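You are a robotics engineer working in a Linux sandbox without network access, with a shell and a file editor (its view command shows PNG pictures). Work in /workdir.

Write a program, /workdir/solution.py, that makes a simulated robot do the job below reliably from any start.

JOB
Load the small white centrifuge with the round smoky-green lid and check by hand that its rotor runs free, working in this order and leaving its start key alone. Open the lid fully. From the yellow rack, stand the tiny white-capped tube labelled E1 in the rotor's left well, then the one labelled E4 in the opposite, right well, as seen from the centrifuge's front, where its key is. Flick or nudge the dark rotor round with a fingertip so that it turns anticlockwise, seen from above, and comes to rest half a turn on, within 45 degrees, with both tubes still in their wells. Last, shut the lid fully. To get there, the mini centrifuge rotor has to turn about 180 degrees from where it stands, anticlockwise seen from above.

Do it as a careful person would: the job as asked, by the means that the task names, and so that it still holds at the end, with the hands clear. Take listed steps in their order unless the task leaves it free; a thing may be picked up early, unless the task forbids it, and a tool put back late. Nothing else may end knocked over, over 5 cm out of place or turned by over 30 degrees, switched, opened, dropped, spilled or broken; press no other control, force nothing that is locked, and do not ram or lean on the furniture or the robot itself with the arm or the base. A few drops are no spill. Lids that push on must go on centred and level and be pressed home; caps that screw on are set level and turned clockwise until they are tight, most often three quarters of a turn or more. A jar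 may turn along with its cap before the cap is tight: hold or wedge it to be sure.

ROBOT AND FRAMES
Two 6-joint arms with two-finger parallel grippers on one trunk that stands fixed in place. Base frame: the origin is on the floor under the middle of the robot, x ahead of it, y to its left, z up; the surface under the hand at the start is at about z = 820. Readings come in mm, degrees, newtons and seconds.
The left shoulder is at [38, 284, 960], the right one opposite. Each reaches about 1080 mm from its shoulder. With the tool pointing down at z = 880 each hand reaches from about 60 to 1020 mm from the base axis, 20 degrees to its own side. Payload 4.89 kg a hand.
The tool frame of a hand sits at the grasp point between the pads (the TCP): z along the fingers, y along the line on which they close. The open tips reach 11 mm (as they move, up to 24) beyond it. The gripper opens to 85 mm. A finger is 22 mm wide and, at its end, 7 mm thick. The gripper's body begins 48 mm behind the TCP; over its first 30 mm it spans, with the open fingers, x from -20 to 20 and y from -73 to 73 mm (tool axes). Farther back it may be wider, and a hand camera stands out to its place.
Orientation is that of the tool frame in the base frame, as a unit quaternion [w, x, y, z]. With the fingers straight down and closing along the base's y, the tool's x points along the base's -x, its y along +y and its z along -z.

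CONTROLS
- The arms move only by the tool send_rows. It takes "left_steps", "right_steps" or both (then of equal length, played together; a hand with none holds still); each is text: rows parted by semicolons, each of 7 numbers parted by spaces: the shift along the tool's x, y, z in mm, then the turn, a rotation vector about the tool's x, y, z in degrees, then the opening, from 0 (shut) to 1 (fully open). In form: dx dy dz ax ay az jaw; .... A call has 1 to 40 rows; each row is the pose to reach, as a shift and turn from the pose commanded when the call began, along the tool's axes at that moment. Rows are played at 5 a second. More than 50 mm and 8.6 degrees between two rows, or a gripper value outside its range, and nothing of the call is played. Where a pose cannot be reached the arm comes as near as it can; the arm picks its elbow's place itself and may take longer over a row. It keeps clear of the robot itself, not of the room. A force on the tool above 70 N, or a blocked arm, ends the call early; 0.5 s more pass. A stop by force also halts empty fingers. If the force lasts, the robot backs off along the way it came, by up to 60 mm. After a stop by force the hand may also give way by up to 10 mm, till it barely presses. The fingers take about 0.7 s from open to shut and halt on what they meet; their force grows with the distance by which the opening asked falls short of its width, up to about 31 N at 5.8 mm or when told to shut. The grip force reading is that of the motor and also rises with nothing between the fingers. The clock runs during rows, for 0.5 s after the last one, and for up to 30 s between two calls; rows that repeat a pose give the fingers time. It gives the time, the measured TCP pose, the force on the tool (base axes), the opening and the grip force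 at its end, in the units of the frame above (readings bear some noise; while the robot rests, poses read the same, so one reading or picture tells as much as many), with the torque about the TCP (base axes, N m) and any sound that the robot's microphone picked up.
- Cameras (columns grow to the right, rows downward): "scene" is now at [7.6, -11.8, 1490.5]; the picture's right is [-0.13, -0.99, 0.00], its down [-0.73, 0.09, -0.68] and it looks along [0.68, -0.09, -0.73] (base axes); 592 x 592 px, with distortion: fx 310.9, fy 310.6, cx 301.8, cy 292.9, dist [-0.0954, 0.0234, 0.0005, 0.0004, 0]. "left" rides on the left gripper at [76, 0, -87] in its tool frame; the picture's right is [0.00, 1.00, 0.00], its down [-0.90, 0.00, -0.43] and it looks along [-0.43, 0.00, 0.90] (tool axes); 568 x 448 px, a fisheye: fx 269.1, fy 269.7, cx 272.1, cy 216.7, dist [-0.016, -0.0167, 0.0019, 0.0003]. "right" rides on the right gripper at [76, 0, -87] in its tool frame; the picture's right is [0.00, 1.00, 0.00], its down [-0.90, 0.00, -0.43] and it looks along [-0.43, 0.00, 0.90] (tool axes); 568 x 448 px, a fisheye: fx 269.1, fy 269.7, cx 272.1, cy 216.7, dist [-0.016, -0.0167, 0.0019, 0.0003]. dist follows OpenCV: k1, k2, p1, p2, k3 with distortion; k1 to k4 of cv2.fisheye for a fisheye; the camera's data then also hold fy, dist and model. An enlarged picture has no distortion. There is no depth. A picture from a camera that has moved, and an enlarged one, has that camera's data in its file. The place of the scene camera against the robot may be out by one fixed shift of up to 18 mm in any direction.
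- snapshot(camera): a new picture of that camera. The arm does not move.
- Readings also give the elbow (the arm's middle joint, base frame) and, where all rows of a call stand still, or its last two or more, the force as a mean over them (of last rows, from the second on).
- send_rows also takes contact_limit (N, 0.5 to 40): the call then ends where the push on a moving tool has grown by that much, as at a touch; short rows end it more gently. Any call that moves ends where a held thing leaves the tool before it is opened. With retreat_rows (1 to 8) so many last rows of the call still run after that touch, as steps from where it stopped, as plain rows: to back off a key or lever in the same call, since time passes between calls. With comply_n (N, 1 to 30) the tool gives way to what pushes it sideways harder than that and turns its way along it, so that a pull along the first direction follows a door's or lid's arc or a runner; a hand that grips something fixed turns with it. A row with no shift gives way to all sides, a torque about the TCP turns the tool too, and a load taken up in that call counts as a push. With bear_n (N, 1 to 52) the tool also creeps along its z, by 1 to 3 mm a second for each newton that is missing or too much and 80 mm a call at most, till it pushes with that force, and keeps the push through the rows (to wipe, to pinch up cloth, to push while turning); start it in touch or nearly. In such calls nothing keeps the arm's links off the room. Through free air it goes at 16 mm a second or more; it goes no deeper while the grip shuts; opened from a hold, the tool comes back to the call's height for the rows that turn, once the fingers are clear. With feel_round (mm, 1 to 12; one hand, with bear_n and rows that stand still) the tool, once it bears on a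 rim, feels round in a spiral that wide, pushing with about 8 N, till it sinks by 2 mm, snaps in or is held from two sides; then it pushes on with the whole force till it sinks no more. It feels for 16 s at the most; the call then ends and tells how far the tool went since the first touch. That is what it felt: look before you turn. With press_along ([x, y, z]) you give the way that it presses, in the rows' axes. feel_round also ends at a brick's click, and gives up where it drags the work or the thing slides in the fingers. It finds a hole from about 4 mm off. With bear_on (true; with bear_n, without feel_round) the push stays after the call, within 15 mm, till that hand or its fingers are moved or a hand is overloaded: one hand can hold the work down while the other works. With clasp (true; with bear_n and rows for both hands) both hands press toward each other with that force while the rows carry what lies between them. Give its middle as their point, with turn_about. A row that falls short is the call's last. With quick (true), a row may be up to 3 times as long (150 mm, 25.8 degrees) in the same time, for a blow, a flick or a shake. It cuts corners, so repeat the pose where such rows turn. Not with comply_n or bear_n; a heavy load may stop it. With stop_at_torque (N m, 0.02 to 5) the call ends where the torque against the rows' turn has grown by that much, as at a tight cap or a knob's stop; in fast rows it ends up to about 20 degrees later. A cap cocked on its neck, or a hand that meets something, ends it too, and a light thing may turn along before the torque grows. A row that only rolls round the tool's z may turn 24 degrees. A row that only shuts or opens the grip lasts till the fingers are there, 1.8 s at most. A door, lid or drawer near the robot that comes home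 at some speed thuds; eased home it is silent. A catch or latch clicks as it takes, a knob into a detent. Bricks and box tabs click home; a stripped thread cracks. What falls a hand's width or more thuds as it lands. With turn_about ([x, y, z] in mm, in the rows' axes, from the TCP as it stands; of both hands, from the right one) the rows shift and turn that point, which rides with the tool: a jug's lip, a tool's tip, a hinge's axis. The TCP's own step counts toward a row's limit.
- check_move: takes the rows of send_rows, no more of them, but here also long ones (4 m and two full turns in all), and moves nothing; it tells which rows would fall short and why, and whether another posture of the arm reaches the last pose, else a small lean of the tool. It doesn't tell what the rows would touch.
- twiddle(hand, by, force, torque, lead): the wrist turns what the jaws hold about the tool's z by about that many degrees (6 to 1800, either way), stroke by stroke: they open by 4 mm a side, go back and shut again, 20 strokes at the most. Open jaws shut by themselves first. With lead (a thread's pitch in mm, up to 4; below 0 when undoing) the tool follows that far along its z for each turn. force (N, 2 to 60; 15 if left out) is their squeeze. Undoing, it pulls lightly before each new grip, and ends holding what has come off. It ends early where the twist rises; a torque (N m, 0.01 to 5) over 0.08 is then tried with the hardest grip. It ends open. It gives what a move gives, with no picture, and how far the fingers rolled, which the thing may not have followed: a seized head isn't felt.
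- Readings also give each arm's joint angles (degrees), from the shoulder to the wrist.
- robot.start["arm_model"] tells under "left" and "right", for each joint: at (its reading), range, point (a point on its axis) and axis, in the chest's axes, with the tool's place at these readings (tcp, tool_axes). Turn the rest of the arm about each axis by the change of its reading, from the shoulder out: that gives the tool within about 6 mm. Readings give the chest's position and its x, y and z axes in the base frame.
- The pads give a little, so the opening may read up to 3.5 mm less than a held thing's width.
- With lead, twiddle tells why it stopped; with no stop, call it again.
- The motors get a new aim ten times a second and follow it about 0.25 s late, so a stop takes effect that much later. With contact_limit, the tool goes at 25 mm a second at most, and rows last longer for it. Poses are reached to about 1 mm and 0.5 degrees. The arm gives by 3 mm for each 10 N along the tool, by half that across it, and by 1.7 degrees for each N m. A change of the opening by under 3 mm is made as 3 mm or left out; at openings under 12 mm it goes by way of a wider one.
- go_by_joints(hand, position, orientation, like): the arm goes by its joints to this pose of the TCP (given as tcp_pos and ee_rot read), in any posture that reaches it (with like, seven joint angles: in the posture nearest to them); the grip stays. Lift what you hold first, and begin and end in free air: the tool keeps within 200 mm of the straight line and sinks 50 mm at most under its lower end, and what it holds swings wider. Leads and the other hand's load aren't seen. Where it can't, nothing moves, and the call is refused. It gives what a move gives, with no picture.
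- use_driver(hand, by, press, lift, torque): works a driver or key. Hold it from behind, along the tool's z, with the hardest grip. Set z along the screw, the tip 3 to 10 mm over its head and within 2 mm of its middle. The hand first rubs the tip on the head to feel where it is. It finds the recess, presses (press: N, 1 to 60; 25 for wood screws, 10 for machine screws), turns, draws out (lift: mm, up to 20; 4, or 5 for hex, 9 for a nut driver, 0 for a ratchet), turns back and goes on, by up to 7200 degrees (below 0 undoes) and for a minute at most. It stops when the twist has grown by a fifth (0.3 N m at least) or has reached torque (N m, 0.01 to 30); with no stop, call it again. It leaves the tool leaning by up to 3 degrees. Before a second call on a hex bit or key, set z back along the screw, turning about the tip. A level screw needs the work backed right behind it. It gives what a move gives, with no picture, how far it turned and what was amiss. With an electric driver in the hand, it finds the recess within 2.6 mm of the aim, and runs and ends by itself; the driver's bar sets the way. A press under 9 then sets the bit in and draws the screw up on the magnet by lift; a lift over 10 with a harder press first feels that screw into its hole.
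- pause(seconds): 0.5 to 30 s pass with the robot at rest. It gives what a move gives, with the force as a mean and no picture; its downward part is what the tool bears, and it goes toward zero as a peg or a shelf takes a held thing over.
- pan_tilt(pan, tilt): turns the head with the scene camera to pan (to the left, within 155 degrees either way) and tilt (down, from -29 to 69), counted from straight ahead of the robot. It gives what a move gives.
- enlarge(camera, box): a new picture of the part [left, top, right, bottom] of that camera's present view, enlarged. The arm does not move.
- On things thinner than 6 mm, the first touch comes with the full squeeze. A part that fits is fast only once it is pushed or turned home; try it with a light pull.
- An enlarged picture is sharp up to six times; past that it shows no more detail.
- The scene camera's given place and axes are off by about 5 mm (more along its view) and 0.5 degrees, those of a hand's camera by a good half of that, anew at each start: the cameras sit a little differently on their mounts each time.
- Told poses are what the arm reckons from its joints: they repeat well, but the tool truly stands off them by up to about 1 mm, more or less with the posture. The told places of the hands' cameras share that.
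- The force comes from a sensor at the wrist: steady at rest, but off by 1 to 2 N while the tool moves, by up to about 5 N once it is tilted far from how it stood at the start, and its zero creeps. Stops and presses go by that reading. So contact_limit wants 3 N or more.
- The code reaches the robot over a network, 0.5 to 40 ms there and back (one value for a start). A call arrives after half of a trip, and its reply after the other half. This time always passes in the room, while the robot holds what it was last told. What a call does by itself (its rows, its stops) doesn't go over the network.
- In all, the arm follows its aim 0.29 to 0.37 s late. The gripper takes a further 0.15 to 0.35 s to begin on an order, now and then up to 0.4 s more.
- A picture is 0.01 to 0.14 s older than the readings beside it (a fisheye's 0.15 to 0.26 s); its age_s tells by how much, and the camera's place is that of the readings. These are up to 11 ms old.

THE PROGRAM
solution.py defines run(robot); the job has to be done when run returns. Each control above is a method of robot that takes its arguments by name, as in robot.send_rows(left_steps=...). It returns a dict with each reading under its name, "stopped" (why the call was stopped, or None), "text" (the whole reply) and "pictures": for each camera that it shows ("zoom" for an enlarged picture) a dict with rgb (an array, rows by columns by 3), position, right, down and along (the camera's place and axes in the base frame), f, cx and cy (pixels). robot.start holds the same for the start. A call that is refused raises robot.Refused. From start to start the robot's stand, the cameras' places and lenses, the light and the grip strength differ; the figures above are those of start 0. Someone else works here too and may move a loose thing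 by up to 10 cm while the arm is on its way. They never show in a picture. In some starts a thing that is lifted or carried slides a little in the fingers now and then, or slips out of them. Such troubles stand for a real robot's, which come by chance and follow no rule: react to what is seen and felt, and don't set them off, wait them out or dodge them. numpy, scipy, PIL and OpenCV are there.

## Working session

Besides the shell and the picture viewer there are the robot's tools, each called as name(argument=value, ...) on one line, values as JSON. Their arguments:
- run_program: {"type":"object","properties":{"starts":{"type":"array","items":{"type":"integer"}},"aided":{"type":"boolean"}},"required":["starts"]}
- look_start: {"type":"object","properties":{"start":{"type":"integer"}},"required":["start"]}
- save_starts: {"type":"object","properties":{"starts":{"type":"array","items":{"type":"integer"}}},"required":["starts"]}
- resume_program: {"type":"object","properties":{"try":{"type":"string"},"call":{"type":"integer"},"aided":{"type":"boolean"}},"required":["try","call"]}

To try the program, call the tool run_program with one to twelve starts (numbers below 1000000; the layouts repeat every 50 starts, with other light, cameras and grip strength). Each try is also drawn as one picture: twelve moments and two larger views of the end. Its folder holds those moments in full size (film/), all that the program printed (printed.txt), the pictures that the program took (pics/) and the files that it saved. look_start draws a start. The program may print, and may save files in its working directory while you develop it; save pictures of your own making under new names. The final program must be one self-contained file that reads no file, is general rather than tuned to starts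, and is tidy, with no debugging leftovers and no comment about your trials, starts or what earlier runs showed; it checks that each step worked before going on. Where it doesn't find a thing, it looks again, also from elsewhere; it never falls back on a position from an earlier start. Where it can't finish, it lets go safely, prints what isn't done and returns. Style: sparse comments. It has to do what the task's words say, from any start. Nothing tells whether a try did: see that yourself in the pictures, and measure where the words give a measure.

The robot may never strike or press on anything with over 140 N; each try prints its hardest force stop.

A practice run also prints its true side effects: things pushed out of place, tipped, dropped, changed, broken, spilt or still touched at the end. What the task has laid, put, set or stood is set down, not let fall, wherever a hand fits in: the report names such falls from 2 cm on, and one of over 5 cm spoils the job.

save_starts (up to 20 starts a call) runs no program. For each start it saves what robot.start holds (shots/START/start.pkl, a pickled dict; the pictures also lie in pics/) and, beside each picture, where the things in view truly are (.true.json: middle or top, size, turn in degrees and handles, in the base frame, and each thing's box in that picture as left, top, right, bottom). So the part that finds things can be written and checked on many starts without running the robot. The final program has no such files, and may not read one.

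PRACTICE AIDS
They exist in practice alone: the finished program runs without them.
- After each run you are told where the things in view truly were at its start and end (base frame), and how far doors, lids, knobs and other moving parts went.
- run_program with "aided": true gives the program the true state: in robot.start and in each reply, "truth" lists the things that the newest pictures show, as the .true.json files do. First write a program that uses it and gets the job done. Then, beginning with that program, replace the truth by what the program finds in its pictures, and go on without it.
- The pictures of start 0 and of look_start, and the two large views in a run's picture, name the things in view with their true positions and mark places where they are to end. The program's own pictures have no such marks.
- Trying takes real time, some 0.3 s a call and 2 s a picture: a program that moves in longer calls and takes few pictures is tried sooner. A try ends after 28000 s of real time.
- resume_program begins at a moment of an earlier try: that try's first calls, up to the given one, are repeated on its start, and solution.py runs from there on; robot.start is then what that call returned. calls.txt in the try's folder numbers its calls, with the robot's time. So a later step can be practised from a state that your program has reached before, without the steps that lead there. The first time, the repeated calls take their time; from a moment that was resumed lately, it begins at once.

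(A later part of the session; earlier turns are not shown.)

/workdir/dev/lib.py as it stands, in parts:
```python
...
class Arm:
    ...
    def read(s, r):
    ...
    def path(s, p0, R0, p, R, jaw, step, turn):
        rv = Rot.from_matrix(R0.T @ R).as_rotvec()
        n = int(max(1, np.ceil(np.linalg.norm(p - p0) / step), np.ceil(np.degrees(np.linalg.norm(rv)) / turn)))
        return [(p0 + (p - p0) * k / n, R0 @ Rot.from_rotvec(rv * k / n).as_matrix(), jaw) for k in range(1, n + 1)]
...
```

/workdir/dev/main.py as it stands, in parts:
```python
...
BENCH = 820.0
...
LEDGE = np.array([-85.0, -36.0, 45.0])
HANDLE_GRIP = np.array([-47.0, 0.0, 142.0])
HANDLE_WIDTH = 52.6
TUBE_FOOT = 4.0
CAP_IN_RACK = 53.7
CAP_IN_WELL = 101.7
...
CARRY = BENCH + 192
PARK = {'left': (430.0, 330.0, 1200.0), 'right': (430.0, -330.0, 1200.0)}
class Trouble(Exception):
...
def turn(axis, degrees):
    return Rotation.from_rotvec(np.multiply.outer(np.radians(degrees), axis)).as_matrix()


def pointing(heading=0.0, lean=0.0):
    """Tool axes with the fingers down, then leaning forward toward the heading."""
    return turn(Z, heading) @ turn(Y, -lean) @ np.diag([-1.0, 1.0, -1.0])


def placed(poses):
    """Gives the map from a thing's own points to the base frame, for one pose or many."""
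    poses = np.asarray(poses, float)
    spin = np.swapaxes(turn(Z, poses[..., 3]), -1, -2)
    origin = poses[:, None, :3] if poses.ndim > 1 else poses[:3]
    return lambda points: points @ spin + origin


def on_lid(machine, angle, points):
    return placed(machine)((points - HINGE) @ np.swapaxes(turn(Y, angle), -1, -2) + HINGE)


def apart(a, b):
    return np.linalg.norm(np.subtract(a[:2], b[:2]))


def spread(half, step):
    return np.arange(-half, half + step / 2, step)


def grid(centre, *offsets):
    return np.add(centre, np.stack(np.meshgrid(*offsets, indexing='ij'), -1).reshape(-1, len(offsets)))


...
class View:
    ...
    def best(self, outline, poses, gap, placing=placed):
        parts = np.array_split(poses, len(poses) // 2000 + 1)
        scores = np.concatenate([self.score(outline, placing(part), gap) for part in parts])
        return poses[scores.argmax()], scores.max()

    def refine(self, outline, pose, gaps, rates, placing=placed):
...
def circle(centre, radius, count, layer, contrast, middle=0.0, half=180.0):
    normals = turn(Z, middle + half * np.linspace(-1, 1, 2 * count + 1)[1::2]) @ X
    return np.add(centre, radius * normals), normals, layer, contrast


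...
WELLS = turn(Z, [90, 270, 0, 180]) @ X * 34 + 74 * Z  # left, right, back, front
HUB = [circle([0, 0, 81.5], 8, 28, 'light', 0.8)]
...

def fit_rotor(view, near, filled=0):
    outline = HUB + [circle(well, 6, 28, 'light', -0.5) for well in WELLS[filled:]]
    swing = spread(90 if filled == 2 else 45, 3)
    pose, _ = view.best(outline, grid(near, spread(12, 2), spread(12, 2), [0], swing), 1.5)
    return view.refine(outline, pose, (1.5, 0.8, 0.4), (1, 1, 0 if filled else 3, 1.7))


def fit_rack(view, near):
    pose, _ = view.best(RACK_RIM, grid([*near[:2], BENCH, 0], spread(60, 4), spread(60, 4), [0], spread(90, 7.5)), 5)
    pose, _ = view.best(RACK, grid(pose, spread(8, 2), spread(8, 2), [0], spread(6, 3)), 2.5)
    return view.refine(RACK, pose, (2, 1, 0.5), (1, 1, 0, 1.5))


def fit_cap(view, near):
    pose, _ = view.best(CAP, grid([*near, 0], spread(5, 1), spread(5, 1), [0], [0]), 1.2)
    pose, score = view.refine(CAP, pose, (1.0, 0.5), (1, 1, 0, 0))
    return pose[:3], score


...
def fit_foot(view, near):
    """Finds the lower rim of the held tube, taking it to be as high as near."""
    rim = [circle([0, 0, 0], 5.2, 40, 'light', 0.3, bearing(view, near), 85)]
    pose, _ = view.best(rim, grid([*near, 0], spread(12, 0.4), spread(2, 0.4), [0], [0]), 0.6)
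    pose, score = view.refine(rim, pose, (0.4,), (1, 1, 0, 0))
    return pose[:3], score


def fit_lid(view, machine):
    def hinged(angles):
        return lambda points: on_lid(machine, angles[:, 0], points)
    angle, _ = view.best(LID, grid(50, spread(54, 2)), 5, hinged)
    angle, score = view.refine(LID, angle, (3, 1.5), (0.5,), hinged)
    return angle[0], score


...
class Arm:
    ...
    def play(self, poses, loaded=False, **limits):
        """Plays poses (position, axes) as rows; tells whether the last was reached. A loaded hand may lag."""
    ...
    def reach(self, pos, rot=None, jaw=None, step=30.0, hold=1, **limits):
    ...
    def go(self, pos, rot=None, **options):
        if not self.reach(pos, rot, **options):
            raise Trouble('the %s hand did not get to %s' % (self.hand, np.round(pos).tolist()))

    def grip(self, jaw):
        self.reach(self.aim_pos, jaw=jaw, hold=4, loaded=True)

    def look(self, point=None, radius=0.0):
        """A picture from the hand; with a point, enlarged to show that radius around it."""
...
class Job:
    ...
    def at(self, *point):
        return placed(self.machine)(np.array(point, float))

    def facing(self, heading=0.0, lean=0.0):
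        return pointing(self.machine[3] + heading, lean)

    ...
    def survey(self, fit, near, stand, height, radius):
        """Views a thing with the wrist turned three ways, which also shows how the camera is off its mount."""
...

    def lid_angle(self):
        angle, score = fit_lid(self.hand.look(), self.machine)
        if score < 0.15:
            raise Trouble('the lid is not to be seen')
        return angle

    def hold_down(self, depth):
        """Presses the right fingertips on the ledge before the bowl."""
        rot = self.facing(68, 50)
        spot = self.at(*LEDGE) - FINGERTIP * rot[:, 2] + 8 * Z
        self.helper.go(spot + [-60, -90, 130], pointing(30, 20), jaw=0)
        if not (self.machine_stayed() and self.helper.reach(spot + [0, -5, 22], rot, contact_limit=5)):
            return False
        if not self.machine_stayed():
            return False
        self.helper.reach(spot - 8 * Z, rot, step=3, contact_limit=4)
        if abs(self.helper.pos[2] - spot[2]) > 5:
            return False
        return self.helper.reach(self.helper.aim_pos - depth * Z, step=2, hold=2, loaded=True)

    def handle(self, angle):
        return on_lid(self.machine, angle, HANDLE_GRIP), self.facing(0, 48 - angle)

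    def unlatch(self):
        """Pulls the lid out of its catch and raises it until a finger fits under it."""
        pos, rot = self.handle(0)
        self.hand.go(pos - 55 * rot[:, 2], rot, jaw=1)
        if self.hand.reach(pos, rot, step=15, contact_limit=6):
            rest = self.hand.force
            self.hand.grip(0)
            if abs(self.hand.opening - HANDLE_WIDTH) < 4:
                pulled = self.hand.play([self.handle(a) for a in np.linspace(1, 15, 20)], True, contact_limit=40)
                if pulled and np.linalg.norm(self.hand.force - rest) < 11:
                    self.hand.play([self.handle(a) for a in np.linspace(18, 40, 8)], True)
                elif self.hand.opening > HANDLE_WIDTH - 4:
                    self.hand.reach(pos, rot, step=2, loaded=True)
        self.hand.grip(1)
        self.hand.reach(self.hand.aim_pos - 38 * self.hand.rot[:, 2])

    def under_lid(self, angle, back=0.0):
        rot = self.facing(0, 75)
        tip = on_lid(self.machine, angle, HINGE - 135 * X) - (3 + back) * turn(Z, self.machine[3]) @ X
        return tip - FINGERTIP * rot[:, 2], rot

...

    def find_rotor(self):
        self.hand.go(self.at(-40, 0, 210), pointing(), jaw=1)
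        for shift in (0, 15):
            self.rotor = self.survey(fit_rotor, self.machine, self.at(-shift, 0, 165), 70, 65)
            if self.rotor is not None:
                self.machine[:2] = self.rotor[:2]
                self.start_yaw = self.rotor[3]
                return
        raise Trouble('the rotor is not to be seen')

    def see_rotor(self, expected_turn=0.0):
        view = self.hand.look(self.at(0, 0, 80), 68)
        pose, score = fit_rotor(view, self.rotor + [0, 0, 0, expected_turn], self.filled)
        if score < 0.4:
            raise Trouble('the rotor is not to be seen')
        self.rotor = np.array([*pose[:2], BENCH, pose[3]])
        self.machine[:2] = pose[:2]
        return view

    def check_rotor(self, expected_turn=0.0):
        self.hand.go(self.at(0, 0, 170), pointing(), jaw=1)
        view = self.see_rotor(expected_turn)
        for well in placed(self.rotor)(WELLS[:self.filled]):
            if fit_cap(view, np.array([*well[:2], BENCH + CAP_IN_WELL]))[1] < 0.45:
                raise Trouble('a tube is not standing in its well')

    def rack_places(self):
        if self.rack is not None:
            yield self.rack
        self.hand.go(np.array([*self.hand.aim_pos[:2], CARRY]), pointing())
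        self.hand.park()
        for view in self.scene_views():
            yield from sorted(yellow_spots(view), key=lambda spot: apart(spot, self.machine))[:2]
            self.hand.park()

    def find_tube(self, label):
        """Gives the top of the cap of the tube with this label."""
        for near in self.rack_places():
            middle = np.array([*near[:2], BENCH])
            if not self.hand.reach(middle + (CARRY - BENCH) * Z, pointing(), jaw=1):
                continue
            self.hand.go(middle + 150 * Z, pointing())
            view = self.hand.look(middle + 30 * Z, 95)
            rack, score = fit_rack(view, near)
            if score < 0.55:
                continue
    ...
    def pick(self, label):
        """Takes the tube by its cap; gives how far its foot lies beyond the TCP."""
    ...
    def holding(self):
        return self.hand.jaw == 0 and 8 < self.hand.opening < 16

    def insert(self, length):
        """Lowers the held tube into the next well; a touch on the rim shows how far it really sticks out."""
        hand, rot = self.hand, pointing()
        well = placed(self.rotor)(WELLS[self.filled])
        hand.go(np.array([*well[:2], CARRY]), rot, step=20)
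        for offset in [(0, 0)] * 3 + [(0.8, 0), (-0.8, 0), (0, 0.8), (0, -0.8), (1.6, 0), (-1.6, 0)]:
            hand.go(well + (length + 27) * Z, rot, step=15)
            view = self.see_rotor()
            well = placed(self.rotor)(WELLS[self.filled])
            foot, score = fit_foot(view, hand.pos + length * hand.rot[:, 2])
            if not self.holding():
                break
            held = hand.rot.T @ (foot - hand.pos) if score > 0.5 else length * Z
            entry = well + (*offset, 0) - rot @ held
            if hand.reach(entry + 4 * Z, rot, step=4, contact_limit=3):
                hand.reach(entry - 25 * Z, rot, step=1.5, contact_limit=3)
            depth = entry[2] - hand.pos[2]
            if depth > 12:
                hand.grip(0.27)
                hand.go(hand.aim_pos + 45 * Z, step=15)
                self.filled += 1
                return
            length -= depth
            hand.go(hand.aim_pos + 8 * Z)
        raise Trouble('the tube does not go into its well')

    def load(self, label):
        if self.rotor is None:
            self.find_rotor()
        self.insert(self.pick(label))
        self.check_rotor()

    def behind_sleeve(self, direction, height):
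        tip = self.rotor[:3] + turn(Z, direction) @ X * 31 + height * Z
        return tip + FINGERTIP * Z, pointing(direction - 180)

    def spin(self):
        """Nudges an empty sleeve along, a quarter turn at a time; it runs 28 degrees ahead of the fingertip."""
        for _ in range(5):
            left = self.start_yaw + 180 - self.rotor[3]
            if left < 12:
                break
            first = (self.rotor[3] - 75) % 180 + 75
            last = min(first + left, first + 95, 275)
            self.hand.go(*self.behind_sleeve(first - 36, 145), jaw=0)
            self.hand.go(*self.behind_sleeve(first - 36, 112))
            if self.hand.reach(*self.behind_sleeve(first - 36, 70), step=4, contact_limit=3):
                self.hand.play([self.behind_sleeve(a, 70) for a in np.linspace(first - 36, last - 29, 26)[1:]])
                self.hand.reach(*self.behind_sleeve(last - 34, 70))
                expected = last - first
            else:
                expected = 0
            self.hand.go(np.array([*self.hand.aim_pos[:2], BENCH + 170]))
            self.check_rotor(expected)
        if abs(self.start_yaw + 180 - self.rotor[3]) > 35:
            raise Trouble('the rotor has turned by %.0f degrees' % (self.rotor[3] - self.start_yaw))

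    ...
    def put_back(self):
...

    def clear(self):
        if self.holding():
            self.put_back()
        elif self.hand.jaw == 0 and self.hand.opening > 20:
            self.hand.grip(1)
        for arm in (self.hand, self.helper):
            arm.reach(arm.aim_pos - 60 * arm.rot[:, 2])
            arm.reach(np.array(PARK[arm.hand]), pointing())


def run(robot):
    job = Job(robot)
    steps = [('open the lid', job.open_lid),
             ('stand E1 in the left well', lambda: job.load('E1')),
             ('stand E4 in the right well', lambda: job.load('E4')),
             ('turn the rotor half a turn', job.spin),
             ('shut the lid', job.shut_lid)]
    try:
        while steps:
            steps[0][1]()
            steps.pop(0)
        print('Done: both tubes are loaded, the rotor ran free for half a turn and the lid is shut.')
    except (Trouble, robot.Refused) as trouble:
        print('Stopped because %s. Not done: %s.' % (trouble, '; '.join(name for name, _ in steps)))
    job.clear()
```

```bash
cd /workdir; cp dev/main.py dev/main_v1.py; python - <<'EOF'
s=open('dev/main.py').read()
def rep(a,b):
    global s
    assert s.count(a)==1,(s.count(a),a)
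    s=s.replace(a,b)
def between(a,b,new):
    global s
    i=s.index(a); j=s.index(b,i)
    s=s[:i]+new+s[j:]
rep('''HANDLE_GRIP = np.array([-47.0, 0.0, 142.0])
HANDLE_WIDTH = 52.6
''','''HANDLE_BAR = np.array([-41.0, 0.0, 140.0])
''')
between('def fit_rotor','def fit_rack','''def fit_rotor(view, near, filled=0, radius=12):
    outline = HUB + [circle(well, 6, 28, 'light', -0.5) for well in WELLS[filled:]]
    swing = spread(90 if filled == 2 else 45, 3)
    pose, _ = view.best(outline, grid(near, spread(radius, 2), spread(radius, 2), [0], swing), 1.5)
    return view.refine(outline, pose, (1.5, 0.8, 0.4), (1, 1, 0 if filled else 3, 1.7))


''')
between('    def lid_angle','    def hold_down','''    def lid_angle(self):
        for stand, heading in ((None, 0), ((-130, 30, 265), -10), ((-150, 90, 250), -30)):
            if stand:
                self.hand.go(self.at(*stand), self.facing(heading, 40))
            angle, score = fit_lid(self.hand.look(), self.machine)
            if score > 0.24:
                return angle
        raise Trouble('the lid is not to be seen')

''')
between('    def handle(self','    def under_lid','''    def handle(self, angle):
        """One finger lies under the handle's bar and the other on it."""
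        rot = self.facing(0, 58 - angle) @ turn(Z, 90)
        return on_lid(self.machine, angle, HANDLE_BAR) - 12 * rot[:, 2], rot

    def unlatch(self):
        """Pulls the lid out of its catch and raises it until a finger fits under it."""
        hand = self.hand
        pos, rot = self.handle(0)
        hand.go(pos - 55 * rot[:, 2], rot, jaw=0.2)
        if hand.reach(pos, rot, step=5, contact_limit=4):
            rest = hand.force
            hand.grip(0)
            if 4 < hand.opening < 12:
                pulled = hand.play([self.handle(a) for a in np.linspace(1, 15, 20)], True, contact_limit=40)
                if pulled and np.linalg.norm(hand.force - rest) < 11:
                    hand.play([self.handle(a) for a in np.linspace(18, 40, 8)], True)
                elif hand.opening > 4:
                    hand.reach(pos, rot, step=2, loaded=True)
            hand.grip(0.2)
        hand.reach(hand.aim_pos - 38 * hand.rot[:, 2], step=10)

''')
between('    def find_rotor','    def rack_places','''    def see_rotor(self, expected_turn=0.0):
        """Updates the rotor's pose; if it is not where it was, searches more widely from higher up."""
        for stand, radius in ((None, 12), ((-25, 0, 200), 30), ((-70, 0, 240), 110)):
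            if stand:
                self.hand.go(self.at(*stand), pointing())
            view = self.hand.look(self.at(0, 0, 80), 56 + radius)
            pose, score = fit_rotor(view, self.rotor + [0, 0, 0, expected_turn], self.filled, radius)
            if score > 0.52:
                self.rotor = np.array([*pose[:2], BENCH, pose[3]])
                self.machine[:2] = pose[:2]
                return view
        raise Trouble('the rotor is not to be seen')

    def find_rotor(self):
        self.rotor = self.machine.copy()
        for shift in (0, -15, 10):
            self.hand.go(self.at(-40, 0, 210), pointing(), jaw=1)
            self.see_rotor()
            pose = self.survey(fit_rotor, self.rotor, self.at(shift, 0, 165), 70, 65)
            if pose is not None:
                self.rotor, self.machine[:2], self.start_yaw = pose, pose[:2], pose[3]
                return
        raise Trouble('the wells are not to be made out')

    def tubes_stand(self, count, expected_turn=0.0):
        """Tells whether so many tubes stand home in their wells."""
        for shift in (0, -20):
            self.hand.go(self.at(shift, 0, 170), pointing(), jaw=1)
            view = self.see_rotor(0 if shift else expected_turn)
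            caps = placed(self.rotor)(WELLS[:count] * [1, 1, 0] + CAP_IN_WELL * Z)
            if all(fit_cap(view, cap)[1] > 0.45 for cap in caps):
                return True
        return False

''')
between('    def insert(self','    def behind_sleeve','''    def insert(self, length):
        """Lowers the held tube into the next well; a touch on the rim shows how far it really sticks out."""
        hand, rot = self.hand, pointing()
        for offset in [(0, 0)] * 4 + [(0.8, 0), (-0.8, 0), (0, 0.8), (0, -0.8), (1.6, 0), (-1.6, 0)]:
            well = placed(self.rotor)(WELLS[self.filled])
            if apart(hand.pos, well) > 12:
                hand.reach(np.array([*well[:2], CARRY]), rot, step=20)
            hand.reach(well + (length + 27) * Z, rot, step=5, contact_limit=3)
            if not self.holding():
                break
            view = self.see_rotor()
            well = placed(self.rotor)(WELLS[self.filled])
            if apart(hand.pos, well) > 12:
                continue
            foot, score = fit_foot(view, hand.pos + length * hand.rot[:, 2])
            held = hand.rot.T @ (foot - hand.pos) if score > 0.5 else length * Z
            entry = well + (*offset, 0) - rot @ held
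            if hand.reach(entry + 4 * Z, rot, step=4, contact_limit=3):
                hand.reach(entry - 25 * Z, rot, step=1.5, contact_limit=3)
            depth = entry[2] - hand.pos[2]
            if depth > 12:
                break
            length -= depth
            hand.reach(hand.aim_pos + 8 * Z)
        else:
            raise Trouble('the tube does not go into its well')
        hand.grip(0.27)
        hand.go(np.array([*hand.aim_pos[:2], max(hand.aim_pos[2], BENCH + 150)]), step=15)

    def load(self, label):
        if self.rotor is None:
            self.find_rotor()
        for _ in range(3):
            self.insert(self.pick(label))
            if self.tubes_stand(self.filled + 1):
                self.filled += 1
                return
        raise Trouble('tube %s does not stand in its well' % label)

''')
rep('''            self.check_rotor(expected)
''','''            if not self.tubes_stand(2, expected):
                raise Trouble('a tube has left its well')
''')
between('    def clear(self)','def run(robot)','''    def clear(self):
        if self.picked_at and self.holding():
            self.put_back()
        elif self.hand.jaw == 0 and self.hand.opening > 4:
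            self.hand.grip(0.2)
        for arm in (self.hand, self.helper):
            if apart(arm.pos, PARK[arm.hand]) > 10:
                arm.reach(arm.aim_pos - 60 * arm.rot[:, 2])
                arm.reach(np.array(PARK[arm.hand]), pointing())


''')
open('dev/main.py','w').write(s)
EOF
cat > dev/trot.py <<'EOF'
import sys,glob,pickle,numpy as np,time
sys.path.insert(0,'dev')
from main import *
np.set_printoptions(precision=1,suppress=True)
for f in sorted(glob.glob('runs/016_start1[0-3]/p*.pkl')):
    d=pickle.load(open(f,'rb'))
    if not d['where'].endswith('see_rotor'): continue
    v=View(d['pic'],d['R']@d['off']); fl=d['filled']
    ex=90 if 'spin' in d['where'] else 0
    a=fit_rotor(v,d['rotor']+[0,0,0,ex],fl); 
    b=fit_rotor(v,d['rotor']+[0,0,0,ex],max(fl-1,0)) if 'load>check' in d['where'] else None
    wrong=max(fit_rotor(v,d['rotor']+[dx,dy,0,ex],fl)[1] for dx,dy in ((25,0),(-25,0),(0,34),(0,-34),(34,34),(-34,-34),(-34,0),(34,0)))
    print(f[5:],d['where'],fl,a[0],round(a[1],2),'' if b is None else (b[0],round(b[1],2)),'wrong %.2f'%wrong)
EOF
python dev/trot.py
```

```text
016_start10/p060.pkl load>insert>see_rotor 0 [715.2 -50.2 819.4  -0.2] 0.82  wrong 0.39
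016_start10/p066.pkl load>check_rotor>see_rotor 1 [715.6 -50.2 820.   -0.3] 0.83 (array([715.4, -50.2, 820.3,  -0.3]), np.float32(0.68)) wrong 0.30
016_start10/p081.pkl load>insert>see_rotor 1 [715.3 -50.2 820.   -0.2] 0.81  wrong 0.29
016_start10/p087.pkl load>check_rotor>see_rotor 2 [715.6 -50.2 820.   -0.2] 0.8 (array([715.5, -50.2, 820. ,  -0.3]), np.float32(0.64)) wrong 0.36
016_start10/p095.pkl spin>check_rotor>see_rotor 2 [715.4 -50.3 820.   94.1] 0.8  wrong 0.36
016_start10/p103.pkl spin>check_rotor>see_rotor 2 [715.8 -50.6 820.  177.9] 0.8  wrong 0.37
016_start11/p060.pkl load>insert>see_rotor 0 [714.7  -0.9 820.   -0.1] 0.8  wrong 0.39
016_start11/p066.pkl load>check_rotor>see_rotor 1 [714.6  -0.5 820.   -0.2] 0.79 (array([714.5,  -0.4, 820.4,  -0.2]), np.float32(0.64)) wrong 0.30
016_start11/p081.pkl load>insert>see_rotor 1 [715.1  -0.5 820.   -0.3] 0.72  wrong 0.29
016_start11/p087.pkl load>check_rotor>see_rotor 2 [714.9  -0.5 820.   -0. ] 0.74 (array([714.8,  -0.5, 820. ,  -0.2]), np.float32(0.57)) wrong 0.36
016_start11/p095.pkl spin>check_rotor>see_rotor 2 [715.1  -0.5 820.   93.1] 0.76  wrong 0.35
016_start11/p103.pkl spin>check_rotor>see_rotor 2 [714.9  -0.4 820.  178.9] 0.75  wrong 0.36
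016_start12/p060.pkl load>insert>see_rotor 0 [765.1  51.1 819.6  -0.1] 0.81  wrong 0.39
016_start12/p066.pkl load>check_rotor>see_rotor 1 [765.   51.3 820.   -0.5] 0.81 (array([764.9,  51.3, 820.3,  -0.5]), np.float32(0.67)) wrong 0.30
016_start12/p081.pkl load>insert>see_rotor 1 [765.4  51.3 820.   -0.4] 0.74  wrong 0.29
016_start12/p087.pkl load>check_rotor>see_rotor 2 [765.2  51.1 820.   -0.2] 0.78 (array([765.2,  51.1, 820. ,  -0.4]), np.float32(0.59)) wrong 0.36
016_start12/p095.pkl spin>check_rotor>see_rotor 2 [765.5  51.2 820.   92.8] 0.78  wrong 0.36
016_start12/p103.pkl spin>check_rotor>see_rotor 2 [765.2  51.1 820.  177.9] 0.78  wrong 0.37
016_start13/p060.pkl load>insert>see_rotor 0 [665.1  -0.4 820.    0.1] 0.82  wrong 0.39
016_start13/p066.pkl load>check_rotor>see_rotor 1 [664.9  -0.3 820.   -0.1] 0.8 (array([664.9,  -0.3, 820.1,  -0.1]), np.float32(0.65)) wrong 0.30
016_start13/p081.pkl load>insert>see_rotor 1 [664.7   0.1 820.   -0.1] 0.74  wrong 0.29
016_start13/p087.pkl load>check_rotor>see_rotor 2 [665.2  -0.1 820.    0.1] 0.76 (array([665.1,  -0.2, 820. ,  -0.1]), np.float32(0.58)) wrong 0.36
016_start13/p095.pkl spin>check_rotor>see_rotor 2 [665.2  -0.1 820.   93.2] 0.78  wrong 0.36
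016_start13/p103.pkl spin>check_rotor>see_rotor 2 [664.8  -0.3 820.  176.9] 0.76  wrong 0.37
```

```bash
cd /workdir; python - <<'EOF'
s=open('dev/main.py').read()
def rep(a,b):
    global s
    assert s.count(a)==1,(s.count(a),a)
    s=s.replace(a,b)
rep('''    def tubes_stand(self, count, expected_turn=0.0):
        """Tells whether so many tubes stand home in their wells."""
''','''    def tubes_stand(self, expected_turn=0.0):
''')
rep('WELLS[:count] *','WELLS[:self.filled] *')
rep('''            if self.tubes_stand(self.filled + 1):
                self.filled += 1
                return
''','''            self.filled += 1
            if self.tubes_stand():
                return
            self.filled -= 1
''')
rep('self.tubes_stand(2, expected)','self.tubes_stand(expected)')
rep('''            if apart(hand.pos, well) > 12:
                hand.reach(np.array([*well[:2], CARRY]), rot, step=20)
            hand.reach(well + (length + 27) * Z, rot, step=5, contact_limit=3)
''','''            if apart(hand.pos, well) <= 12 or hand.reach(np.array([*well[:2], CARRY]), rot, step=20):
                hand.reach(well + (length + 27) * Z, rot, step=5, contact_limit=3)
''')
open('dev/main.py','w').write(s)
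EOF
cat dev/main.py dev/dbg.py > solution.py; python -c "import solution" ; rm -f log.txt
```

```text
(no output)
```

run_program(starts=[18,22,23,25,26,27], aided=true)

```text
start 18: the program ran to its end; ended at 252 s after 133 calls; force stops 0; side effects: none; picture: runs/018_start18/film.png
truly, at the start (base frame, mm): mini centrifuge lid middle [761.0, 50.0, 935.0], turned to -0.0 degrees (shut 0.0, open 100.0); micro tube middle [610.0, 91.0, 849.0], turned -84.0 degrees; micro tube middle [610.0, 29.0, 849.0], turned -104.0 degrees; lab spoon middle [595.0, -282.0, 822.0], turned -90.0 degrees; sample tube middle [616.0, 242.0, 879.0], turned -100.0 degrees; sample tube middle [616.0, 271.0, 879.0], turned -92.0 degrees; sample tube middle [616.0, 300.0, 879.0], turned -75.0 degrees; micro tube rack middle [620.0, 60.0, 831.0], turned -90.0 degrees
truly, at the end (base frame, mm): mini centrifuge lid middle [762.0, 50.0, 935.0], turned to -0.0 degrees (shut 0.0, open 100.0); micro tube middle [764.0, 16.0, 897.0], turned 94.0 degrees; mini centrifuge left well top [764.0, 16.0, 872.0], turned 87.0 degrees; micro tube middle [767.0, 83.0, 897.0], turned 73.0 degrees; mini centrifuge right well top [767.0, 84.0, 872.0], turned 87.0 degrees; mini centrifuge rotor middle [765.0, 50.0, 876.0], turned to 177.0 degrees (shut 0.0, open 360.0); sample tube middle [616.0, 329.0, 879.0], turned -74.0 degrees; sample tube middle [616.0, 358.0, 879.0], turned -115.0 degrees; sample tube middle [616.0, 300.0, 879.0], turned -75.0 degrees; sample tube middle [616.0, 271.0, 879.0], turned -92.0 degrees; sample tube middle [616.0, 242.0, 879.0], turned -100.0 degrees; sample tube middle [645.0, 329.0, 879.0], turned -102.0 degrees; sample tube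 middle [645.0, 358.0, 879.0], turned -101.0 degrees; tube rack middle [630.0, 300.0, 847.0], turned -90.0 degrees; lab spoon middle [595.0, -282.0, 822.0], turned -90.0 degrees; block heater setpoint dial middle [691.0, 292.0, 862.0], turned to 0.0 degrees (shut 0.0, open 270.0)
truly, parts that move: mini centrifuge lid turns from 0 (shut) to 100 (open) degrees: -0 at the start, -0 to 100 on the way, -0 at the end; block heater setpoint dial turns from 0 (shut) to 270 (open) degrees: 0 at the start, 0 to 0 on the way, 0 at the end; block heater power switch turns from -7 (shut) to 7 (open) degrees: -7 at the start, -7 to -7 on the way, -7 at the end; lab timer add key slides from 0 (shut) to 2 (open) mm: -0 at the start, -0 to -0 on the way, -0 at the end; lab timer start key slides from 0 (shut) to 2 (open) mm: -0 at the start, -0 to -0 on the way, -0 at the end; lab timer clear key slides from 0 (shut) to 2 (open) mm: -0 at the start, -0 to -0 on the way, -0 at the end; mini centrifuge start key slides from 0 (shut) to 2 (open) mm: -0 at the start, -0 to -0 on the way, -0 at the end; mini centrifuge rotor turns from 0 (shut) to 360 (open) degrees: 0 at the start, 0 to 177 on the way, 177 at the end
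Done: both tubes are loaded, the rotor ran free for half a turn and the lid is shut.

start 22: the program ran to its end; ended at 252 s after 132 calls; force stops 0; side effects: none; picture: runs/018_start22/film.png
truly, at the start (base frame, mm): mini centrifuge lid middle [711.0, -50.0, 935.0], turned to -0.0 degrees (shut 0.0, open 100.0); micro tube middle [560.0, -9.0, 849.0], turned -84.0 degrees; micro tube middle [560.0, -71.0, 849.0], turned -104.0 degrees; sample tube middle [566.0, 200.0, 879.0], turned -75.0 degrees; sample tube middle [566.0, 229.0, 879.0], turned -74.0 degrees; sample tube middle [566.0, 171.0, 879.0], turned -92.0 degrees; sample tube middle [566.0, 258.0, 879.0], turned -115.0 degrees; sample tube middle [595.0, 229.0, 879.0], turned -102.0 degrees; sample tube middle [566.0, 142.0, 879.0], turned -100.0 degrees; sample tube middle [595.0, 258.0, 879.0], turned -101.0 degrees; tube rack middle [580.0, 200.0, 847.0], turned -90.0 degrees; block heater setpoint dial middle [641.0, 192.0, 862.0], turned to 0.0 degrees (shut 0.0, open 270.0); block heater power switch middle [644.0, 136.0, 866.0], turned to -7.0 degrees (shut -7.0, open 7.0); lab bottle middle [899.0, 190.0, 1206.0], turned -89.0 degrees; lab bottle middle [900.0, 91.0, 1206.0], turned -71.0 degrees; lab bottle middle [908.0, 296.0, 1223.0], turned -104.0 degrees
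truly, at the end (base frame, mm): mini centrifuge lid middle [711.0, -50.0, 935.0], turned to -0.0 degrees (shut 0.0, open 100.0); micro tube middle [714.0, -84.0, 897.0], turned 95.0 degrees; mini centrifuge left well top [714.0, -84.0, 872.0], turned 89.0 degrees; micro tube middle [716.0, -16.0, 897.0], turned 75.0 degrees; mini centrifuge right well top [716.0, -16.0, 872.0], turned 89.0 degrees; mini centrifuge rotor middle [715.0, -50.0, 876.0], turned to 178.6 degrees (shut 0.0, open 360.0); sample tube middle [566.0, 258.0, 879.0], turned -115.0 degrees; sample tube middle [566.0, 229.0, 879.0], turned -74.0 degrees; sample tube middle [595.0, 258.0, 879.0], turned -101.0 degrees; sample tube middle [566.0, 200.0, 879.0], turned -75.0 degrees; sample tube middle [595.0, 229.0, 879.0], turned -102.0 degrees; sample tube middle [566.0, 171.0, 879.0], turned -92.0 degrees; sample tube middle [566.0, 142.0, 879.0], turned -100.0 degrees; lab spoon middle [545.0, -382.0, 822.0], turned -90.0 degrees; tube rack middle [580.0, 200.0, 847.0], turned -90.0 degrees; beaker middle [590.0, 460.0, 857.0], turned -90.0 degrees
truly, parts that move: mini centrifuge lid turns from 0 (shut) to 100 (open) degrees: -0 at the start, -0 to 100 on the way, -0 at the end; block heater setpoint dial turns from 0 (shut) to 270 (open) degrees: 0 at the start, 0 to 0 on the way, 0 at the end; block heater power switch turns from -7 (shut) to 7 (open) degrees: -7 at the start, -7 to -7 on the way, -7 at the end; lab timer add key slides from 0 (shut) to 2 (open) mm: -0 at the start, -0 to -0 on the way, -0 at the end; mini centrifuge start key slides from 0 (shut) to 2 (open) mm: -0 at the start, -0 to -0 on the way, -0 at the end; mini centrifuge rotor turns from 0 (shut) to 360 (open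) degrees: 0 at the start, 0 to 178.6 on the way, 178.6 at the end; middle island cupboard left drawer slides from 0 (shut) to 390 (open) mm: 0 at the start, 0 to 0 on the way, 0 at the end
Done: both tubes are loaded, the rotor ran free for half a turn and the lid is shut.

start 23: the program ran to its end; ended at 250 s after 131 calls; force stops 0; side effects: none; picture: runs/018_start23/film.png
truly, at the start (base frame, mm): mini centrifuge lid middle [711.0, 0.0, 935.0], turned to -0.0 degrees (shut 0.0, open 100.0); micro tube middle [560.0, 41.0, 849.0], turned -84.0 degrees; micro tube middle [560.0, -21.0, 849.0], turned -104.0 degrees; reagent bottle middle [887.0, -226.0, 1190.0], turned -95.0 degrees; reagent bottle middle [892.0, -144.0, 1190.0], turned -78.0 degrees; sample tube middle [566.0, 192.0, 879.0], turned -100.0 degrees; sample tube middle [566.0, 221.0, 879.0], turned -92.0 degrees; reagent bottle middle [890.0, -62.0, 1190.0], turned -71.0 degrees; test weight middle [680.0, -150.0, 843.0], turned 180.0 degrees; sample tube middle [566.0, 250.0, 879.0], turned -75.0 degrees; sample tube middle [566.0, 279.0, 879.0], turned -74.0 degrees; beaker middle [650.0, -350.0, 857.0], turned -90.0 degrees; sample tube middle [595.0, 279.0, 879.0], turned -102.0 degrees; micro tube rack middle [570.0, 10.0, 831.0], turned -90.0 degrees; sample tube middle [566.0, 308.0, 879.0], turned -115.0 degrees; wash bottle cap middle [870.0, -130.0, 998.0], turned -90.0 degrees
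truly, at the end (base frame, mm): mini centrifuge lid middle [711.0, 0.0, 935.0], turned to -0.0 degrees (shut 0.0, open 100.0); micro tube middle [714.0, -34.0, 897.0], turned 95.0 degrees; mini centrifuge left well top [714.0, -34.0, 872.0], turned 88.0 degrees; micro tube middle [716.0, 34.0, 897.0], turned 73.0 degrees; mini centrifuge right well top [716.0, 34.0, 872.0], turned 88.0 degrees; mini centrifuge rotor middle [715.0, 0.0, 876.0], turned to 178.0 degrees (shut 0.0, open 360.0); sample tube middle [566.0, 308.0, 879.0], turned -115.0 degrees; sample tube middle [566.0, 279.0, 879.0], turned -74.0 degrees; sample tube middle [566.0, 250.0, 879.0], turned -75.0 degrees; sample tube middle [595.0, 308.0, 879.0], turned -101.0 degrees; sample tube middle [595.0, 279.0, 879.0], turned -102.0 degrees; sample tube middle [566.0, 221.0, 879.0], turned -92.0 degrees; sample tube middle [566.0, 192.0, 879.0], turned -100.0 degrees; tube rack middle [580.0, 250.0, 847.0], turned -90.0 degrees; lab spoon middle [545.0, -332.0, 822.0], turned -90.0 degrees; block heater setpoint dial middle [641.0, 242.0, 862.0], turned to 0.0 degrees (shut 0.0, open 270.0)
truly, parts that move: mini centrifuge lid turns from 0 (shut) to 100 (open) degrees: -0 at the start, -0 to 100 on the way, -0 at the end; block heater setpoint dial turns from 0 (shut) to 270 (open) degrees: 0 at the start, 0 to 0 on the way, 0 at the end; lab timer add key slides from 0 (shut) to 2 (open) mm: -0 at the start, -0 to -0 on the way, -0 at the end; lab timer start key slides from 0 (shut) to 2 (open) mm: -0 at the start, -0 to -0 on the way, -0 at the end; block heater power switch turns from -7 (shut) to 7 (open) degrees: -7 at the start, -7 to -7 on the way, -7 at the end; mini centrifuge start key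 slides from 0 (shut) to 2 (open) mm: -0 at the start, -0 to -0 on the way, -0 at the end; mini centrifuge rotor turns from 0 (shut) to 360 (open) degrees: 0 at the start, -0.1 to 178 on the way, 178 at the end; middle island cupboard left drawer slides from 0 (shut) to 390 (open) mm: 0 at the start, 0 to 0 on the way, 0 at the end
Done: both tubes are loaded, the rotor ran free for half a turn and the lid is shut.

start 25: the program ran to its end; ended at 252 s after 131 calls; force stops 0; side effects: none; picture: runs/018_start25/film.png
truly, at the start (base frame, mm): mini centrifuge lid middle [761.0, 0.0, 935.0], turned to -0.0 degrees (shut 0.0, open 100.0); micro tube middle [610.0, 41.0, 849.0], turned -84.0 degrees; micro tube middle [610.0, -21.0, 849.0], turned -104.0 degrees; sample tube middle [616.0, 192.0, 879.0], turned -100.0 degrees; sample tube middle [616.0, 221.0, 879.0], turned -92.0 degrees; sample tube middle [616.0, 250.0, 879.0], turned -75.0 degrees; sample tube middle [616.0, 279.0, 879.0], turned -74.0 degrees; sample tube middle [616.0, 308.0, 879.0], turned -115.0 degrees; sample tube middle [645.0, 279.0, 879.0], turned -102.0 degrees; sample tube middle [645.0, 308.0, 879.0], turned -101.0 degrees; tube rack middle [630.0, 250.0, 847.0], turned -90.0 degrees; reagent bottle middle [937.0, -226.0, 1190.0], turned -95.0 degrees; block heater power switch middle [694.0, 186.0, 866.0], turned to -7.0 degrees (shut -7.0, open 7.0); lab spoon middle [595.0, -332.0, 822.0], turned -90.0 degrees; reagent bottle middle [942.0, -144.0, 1190.0], turned -78.0 degrees; test weight middle [730.0, -150.0, 843.0], turned 180.0 degrees
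truly, at the end (base frame, mm): mini centrifuge lid middle [761.0, 0.0, 935.0], turned to -0.0 degrees (shut 0.0, open 100.0); micro tube middle [764.0, -34.0, 897.0], turned 95.0 degrees; mini centrifuge left well top [764.0, -34.0, 872.0], turned 89.0 degrees; micro tube middle [765.0, 34.0, 897.0], turned 74.0 degrees; mini centrifuge right well top [766.0, 34.0, 872.0], turned 89.0 degrees; mini centrifuge rotor middle [765.0, 0.0, 876.0], turned to 178.6 degrees (shut 0.0, open 360.0); sample tube middle [616.0, 308.0, 879.0], turned -115.0 degrees; sample tube middle [616.0, 279.0, 879.0], turned -74.0 degrees; sample tube middle [616.0, 250.0, 879.0], turned -75.0 degrees; sample tube middle [616.0, 221.0, 879.0], turned -92.0 degrees; sample tube middle [645.0, 308.0, 879.0], turned -101.0 degrees; sample tube middle [645.0, 279.0, 879.0], turned -102.0 degrees; sample tube middle [616.0, 192.0, 879.0], turned -100.0 degrees; lab spoon middle [595.0, -332.0, 822.0], turned -90.0 degrees; tube rack middle [630.0, 250.0, 847.0], turned -90.0 degrees; lab timer add key middle [648.0, -444.0, 843.0], slid to -0.0 (shut 0.0, open 2.0)
truly, parts that move: mini centrifuge lid turns from 0 (shut) to 100 (open) degrees: -0 at the start, -0 to 100 on the way, -0 at the end; block heater power switch turns from -7 (shut) to 7 (open) degrees: -7 at the start, -7 to -7 on the way, -7 at the end; lab timer add key slides from 0 (shut) to 2 (open) mm: -0 at the start, -0 to -0 on the way, -0 at the end; block heater setpoint dial turns from 0 (shut) to 270 (open) degrees: 0 at the start, 0 to 0 on the way, 0 at the end; lab timer start key slides from 0 (shut) to 2 (open) mm: -0 at the start, -0 to -0 on the way, -0 at the end; mini centrifuge start key slides from 0 (shut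) to 2 (open) mm: -0 at the start, -0 to -0 on the way, -0 at the end; mini centrifuge rotor turns from 0 (shut) to 360 (open) degrees: 0 at the start, -0.1 to 178.6 on the way, 178.6 at the end; middle island cupboard left drawer slides from 0 (shut) to 390 (open) mm: 0 at the start, 0 to 0 on the way, 0 at the end
Done: both tubes are loaded, the rotor ran free for half a turn and the lid is shut.

start 26: the program ran to its end; ended at 248 s after 130 calls; force stops 0; side effects: none; picture: runs/018_start26/film.png
truly, at the start (base frame, mm): mini centrifuge lid middle [711.0, 50.0, 935.0], turned to -0.0 degrees (shut 0.0, open 100.0); micro tube middle [560.0, 91.0, 849.0], turned -84.0 degrees; micro tube middle [560.0, 29.0, 849.0], turned -104.0 degrees; reagent bottle middle [890.0, -256.0, 1190.0], turned -70.0 degrees; reagent bottle middle [887.0, -176.0, 1190.0], turned -95.0 degrees; reagent bottle middle [887.0, -331.0, 1190.0], turned -73.0 degrees; beaker middle [650.0, -300.0, 857.0], turned -90.0 degrees; lab spoon middle [545.0, -282.0, 822.0], turned -90.0 degrees; reagent bottle middle [892.0, -94.0, 1190.0], turned -78.0 degrees; sample tube middle [566.0, 242.0, 879.0], turned -100.0 degrees; sample tube middle [566.0, 271.0, 879.0], turned -92.0 degrees; lab timer add key middle [598.0, -394.0, 843.0], slid to -0.0 (shut 0.0, open 2.0); sample tube middle [566.0, 300.0, 879.0], turned -75.0 degrees; lab timer start key middle [593.0, -417.0, 843.0], slid to -0.0 (shut 0.0, open 2.0); sample tube middle [566.0, 329.0, 879.0], turned -74.0 degrees; test weight middle [680.0, -100.0, 843.0], turned 180.0 degrees
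truly, at the end (base frame, mm): mini centrifuge lid middle [711.0, 50.0, 935.0], turned to -0.0 degrees (shut 0.0, open 100.0); micro tube middle [714.0, 16.0, 897.0], turned 96.0 degrees; mini centrifuge left well top [715.0, 16.0, 872.0], turned 90.0 degrees; micro tube middle [716.0, 84.0, 897.0], turned 75.0 degrees; mini centrifuge right well top [715.0, 84.0, 872.0], turned 90.0 degrees; mini centrifuge rotor middle [715.0, 50.0, 876.0], turned to 179.5 degrees (shut 0.0, open 360.0); sample tube middle [566.0, 329.0, 879.0], turned -74.0 degrees; sample tube middle [566.0, 358.0, 879.0], turned -115.0 degrees; sample tube middle [566.0, 300.0, 879.0], turned -75.0 degrees; sample tube middle [566.0, 271.0, 879.0], turned -92.0 degrees; sample tube middle [566.0, 242.0, 879.0], turned -100.0 degrees; sample tube middle [595.0, 329.0, 879.0], turned -102.0 degrees; sample tube middle [595.0, 358.0, 879.0], turned -101.0 degrees; tube rack middle [580.0, 300.0, 847.0], turned -90.0 degrees; lab spoon middle [545.0, -282.0, 822.0], turned -90.0 degrees; lab timer add key middle [598.0, -394.0, 843.0], slid to -0.0 (shut 0.0, open 2.0)
truly, parts that move: mini centrifuge lid turns from 0 (shut) to 100 (open) degrees: -0 at the start, -0 to 100 on the way, -0 at the end; lab timer add key slides from 0 (shut) to 2 (open) mm: -0 at the start, -0 to -0 on the way, -0 at the end; lab timer start key slides from 0 (shut) to 2 (open) mm: -0 at the start, -0 to -0 on the way, -0 at the end; block heater setpoint dial turns from 0 (shut) to 270 (open) degrees: 0 at the start, 0 to 0 on the way, 0 at the end; lab timer clear key slides from 0 (shut) to 2 (open) mm: -0 at the start, -0 to -0 on the way, -0 at the end; block heater power switch turns from -7 (shut) to 7 (open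) degrees: -7 at the start, -7 to -7 on the way, -7 at the end; mini centrifuge start key slides from 0 (shut) to 2 (open) mm: -0 at the start, -0 to -0 on the way, -0 at the end; mini centrifuge rotor turns from 0 (shut) to 360 (open) degrees: 0 at the start, 0 to 179.5 on the way, 179.5 at the end
Done: both tubes are loaded, the rotor ran free for half a turn and the lid is shut.

start 27: the program ran to its end; ended at 251 s after 131 calls; force stops 0; side effects: none; picture: runs/018_start27/film.png
truly, at the start (base frame, mm): mini centrifuge lid middle [711.0, -50.0, 935.0], turned to -0.0 degrees (shut 0.0, open 100.0); micro tube middle [560.0, -9.0, 849.0], turned -84.0 degrees; micro tube middle [560.0, -71.0, 849.0], turned -104.0 degrees; sample tube middle [566.0, 200.0, 879.0], turned -75.0 degrees; sample tube middle [566.0, 171.0, 879.0], turned -92.0 degrees; sample tube middle [566.0, 229.0, 879.0], turned -74.0 degrees; sample tube middle [566.0, 142.0, 879.0], turned -100.0 degrees; sample tube middle [595.0, 229.0, 879.0], turned -102.0 degrees; sample tube middle [566.0, 258.0, 879.0], turned -115.0 degrees; sample tube middle [595.0, 258.0, 879.0], turned -101.0 degrees; block heater setpoint dial middle [641.0, 192.0, 862.0], turned to 0.0 degrees (shut 0.0, open 270.0); tube rack middle [580.0, 200.0, 847.0], turned -90.0 degrees; block heater power switch middle [644.0, 136.0, 866.0], turned to -7.0 degrees (shut -7.0, open 7.0); lab bottle middle [899.0, 190.0, 1206.0], turned -89.0 degrees; lab bottle middle [900.0, 91.0, 1206.0], turned -71.0 degrees; block heater middle [755.0, 200.0, 877.0], turned -90.0 degrees
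truly, at the end (base frame, mm): mini centrifuge lid middle [711.0, -50.0, 935.0], turned to -0.0 degrees (shut 0.0, open 100.0); micro tube middle [714.0, -84.0, 897.0], turned 95.0 degrees; mini centrifuge left well top [714.0, -84.0, 872.0], turned 88.0 degrees; micro tube middle [716.0, -16.0, 897.0], turned 75.0 degrees; mini centrifuge right well top [716.0, -16.0, 872.0], turned 88.0 degrees; mini centrifuge rotor middle [715.0, -50.0, 876.0], turned to 178.1 degrees (shut 0.0, open 360.0); sample tube middle [566.0, 258.0, 879.0], turned -115.0 degrees; sample tube middle [566.0, 229.0, 879.0], turned -74.0 degrees; sample tube middle [595.0, 258.0, 879.0], turned -101.0 degrees; sample tube middle [566.0, 200.0, 879.0], turned -75.0 degrees; sample tube middle [595.0, 229.0, 879.0], turned -102.0 degrees; sample tube middle [566.0, 171.0, 879.0], turned -92.0 degrees; sample tube middle [566.0, 142.0, 879.0], turned -100.0 degrees; lab spoon middle [545.0, -382.0, 822.0], turned -90.0 degrees; beaker middle [590.0, 460.0, 857.0], turned -90.0 degrees; tube rack middle [580.0, 200.0, 847.0], turned -90.0 degrees
truly, parts that move: mini centrifuge lid turns from 0 (shut) to 100 (open) degrees: -0 at the start, -0 to 100 on the way, -0 at the end; block heater setpoint dial turns from 0 (shut) to 270 (open) degrees: 0 at the start, 0 to 0 on the way, 0 at the end; block heater power switch turns from -7 (shut) to 7 (open) degrees: -7 at the start, -7 to -7 on the way, -7 at the end; lab timer add key slides from 0 (shut) to 2 (open) mm: -0 at the start, -0 to -0 on the way, -0 at the end; mini centrifuge start key slides from 0 (shut) to 2 (open) mm: -0 at the start, -0 to -0 on the way, -0 at the end; mini centrifuge rotor turns from 0 (shut) to 360 (open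) degrees: 0 at the start, -0.1 to 178.1 on the way, 178.1 at the end; middle island cupboard left drawer slides from 0 (shut) to 390 (open) mm: 0 at the start, 0 to 0 on the way, 0 at the end
Done: both tubes are loaded, the rotor ran free for half a turn and the lid is shut.
```

```bash
cd /workdir; python dev/summ.py runs/018_start* | cut -c1-220; grep -h "unlatch" runs/018_start18/log.txt runs/018_start25/log.txt| cut -c1-150; ls runs/018_start18/film
```

```text
018_start18 Done {'machine': 0.74, 'lid': 0.39, 'rotor': 0.76, 'rack': 0.75, 'foot': 0.96} cap 0.38/0.67 lid ['38.47', '101.1', '43.62', '-0.72'] ins ['2.8', '2.9'] shut (20.1, -0.3) labels ['E4', 'E1', 'E4']
018_start22 Done {'machine': 0.74, 'lid': 0.36, 'rotor': 0.73, 'rack': 0.71, 'foot': 0.94} cap 0.32/0.68 lid ['38.15', '101.1', '44.6', '-0.72'] ins ['2.7', '2.9'] shut (14.7, -0.8) labels ['E4', 'E1', 'E4']
018_start23 Done {'machine': 0.77, 'lid': 0.42, 'rotor': 0.78, 'rack': 0.76, 'foot': 0.97} cap 0.29/0.71 lid ['39.4', '99.9', '44.15', '-1.02'] ins ['2.9', '4.1'] shut (11.9, -1.2) labels ['E4', 'E1', 'E4']
018_start25 Done {'machine': 0.79, 'lid': 0.38, 'rotor': 0.77, 'rack': 0.77, 'foot': 0.96} cap 0.30/0.71 lid ['39.05', '100.3', '44.6', '-1.02'] ins ['2.9', '4.9'] shut (10.4, -1.1) labels ['E4', 'E1', 'E4']
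018_start26 Done {'machine': 0.72, 'lid': 0.4, 'rotor': 0.77, 'rack': 0.74, 'foot': 0.96} cap 0.37/0.67 lid ['38.75', '100.6', '44.75', '-1.17'] ins ['3.1', '3.1'] shut (9.9, -6.1) labels ['E4', 'E1', 'E4']
018_start27 Done {'machine': 0.72, 'lid': 0.36, 'rotor': 0.77, 'rack': 0.74, 'foot': 0.95} cap 0.33/0.69 lid ['39.27', '100.4', '44.15', '-0.42'] ins ['2.8', '2.9'] shut (14.2, -0.7) labels ['E4', 'E1', 'E4']
#17 l unlatch 16 to [666.9  49.9 995.5] err [-0.   0.1  0.3] f [-0.8  1.3  0.4] o 17.2 t 37.0  
#18 l unlatch 13 to [713.6  49.6 966.4] err [ 0.2 -0.3 -0.1] f [-0.9  1.1  0.8] o 17.2 t 40.3  
#19 l unlatch 5 to [713.7  49.5 966.3] err [ 0.7 -0.2  0.7] f [0.8 1.1 3.3] o 8.7 t 42.4  
#20 l unlatch 20 to [726.9  49.5 998.6] err [ 0.5 -0.2 -0.7] f [-0.5  1.7 -1. ] o 8.7 t 47.0  
#21 l unlatch 8 to [ 765.9   49.3 1041.4] err [ 0.2 -0.1 -0.6] f [-0.6  0.6 -1.9] o 8.7 t 49.3  
#22 l unlatch 5 to [ 765.9   49.3 1041.4] err [ 0.4 -0.  -0.4] f [-0.8  1.   0.5] o 16.8 t 51.4  
#23 l unlatch 5 to [ 754.3   49.1 1077.5] err [0.3 0.2 0.3] f [-0.5  0.9  0. ] o 17.2 t 53.1  
#17 l unlatch 16 to [667.4  -1.6 995.5] err [-0.   0.1 -0.5] f [-0.5 -1.1 -0.7] o 16.6 t 37.2  
#18 l unlatch 12 to [714.   -1.7 966.4] err [-0.1  0.8 -0.1] f [-0.5 -1.2 -0.3] o 16.6 t 40.2  
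#19 l unlatch 5 to [714.   -1.3 966.3] err [1.  0.4 0.1] f [ 0.9 -1.   1.9] o 9.3 t 42.4  
#20 l unlatch 20 to [727.3  -1.7 998.6] err [ 0.4  0.7 -1.6] f [-0.5  2.  -2.2] o 9.0 t 47.0  
#21 l unlatch 8 to [ 766.4   -1.7 1041.4] err [ 0.1  0.5 -1.4] f [-1.4  3.6 -1. ] o 9.0 t 49.3  
#22 l unlatch 5 to [ 766.4   -1.7 1041.4] err [ 0.4  0.5 -1.3] f [-0.6 -1.  -0.5] o 17.3 t 51.9  
#23 l unlatch 5 to [ 754.5   -1.8 1077.5] err [ 0.1 -0.2 -0.3] f [-0.2 -0.7 -0.6] o 17.3 t 53.5  
00_0s.png
01_14s.png
02_32s.png
03_53s.png
04_74s.png
05_97s.png
06_104s.png
07_127s.png
08_152s.png
09_180s.png
10_213s.png
11_252s.png
```

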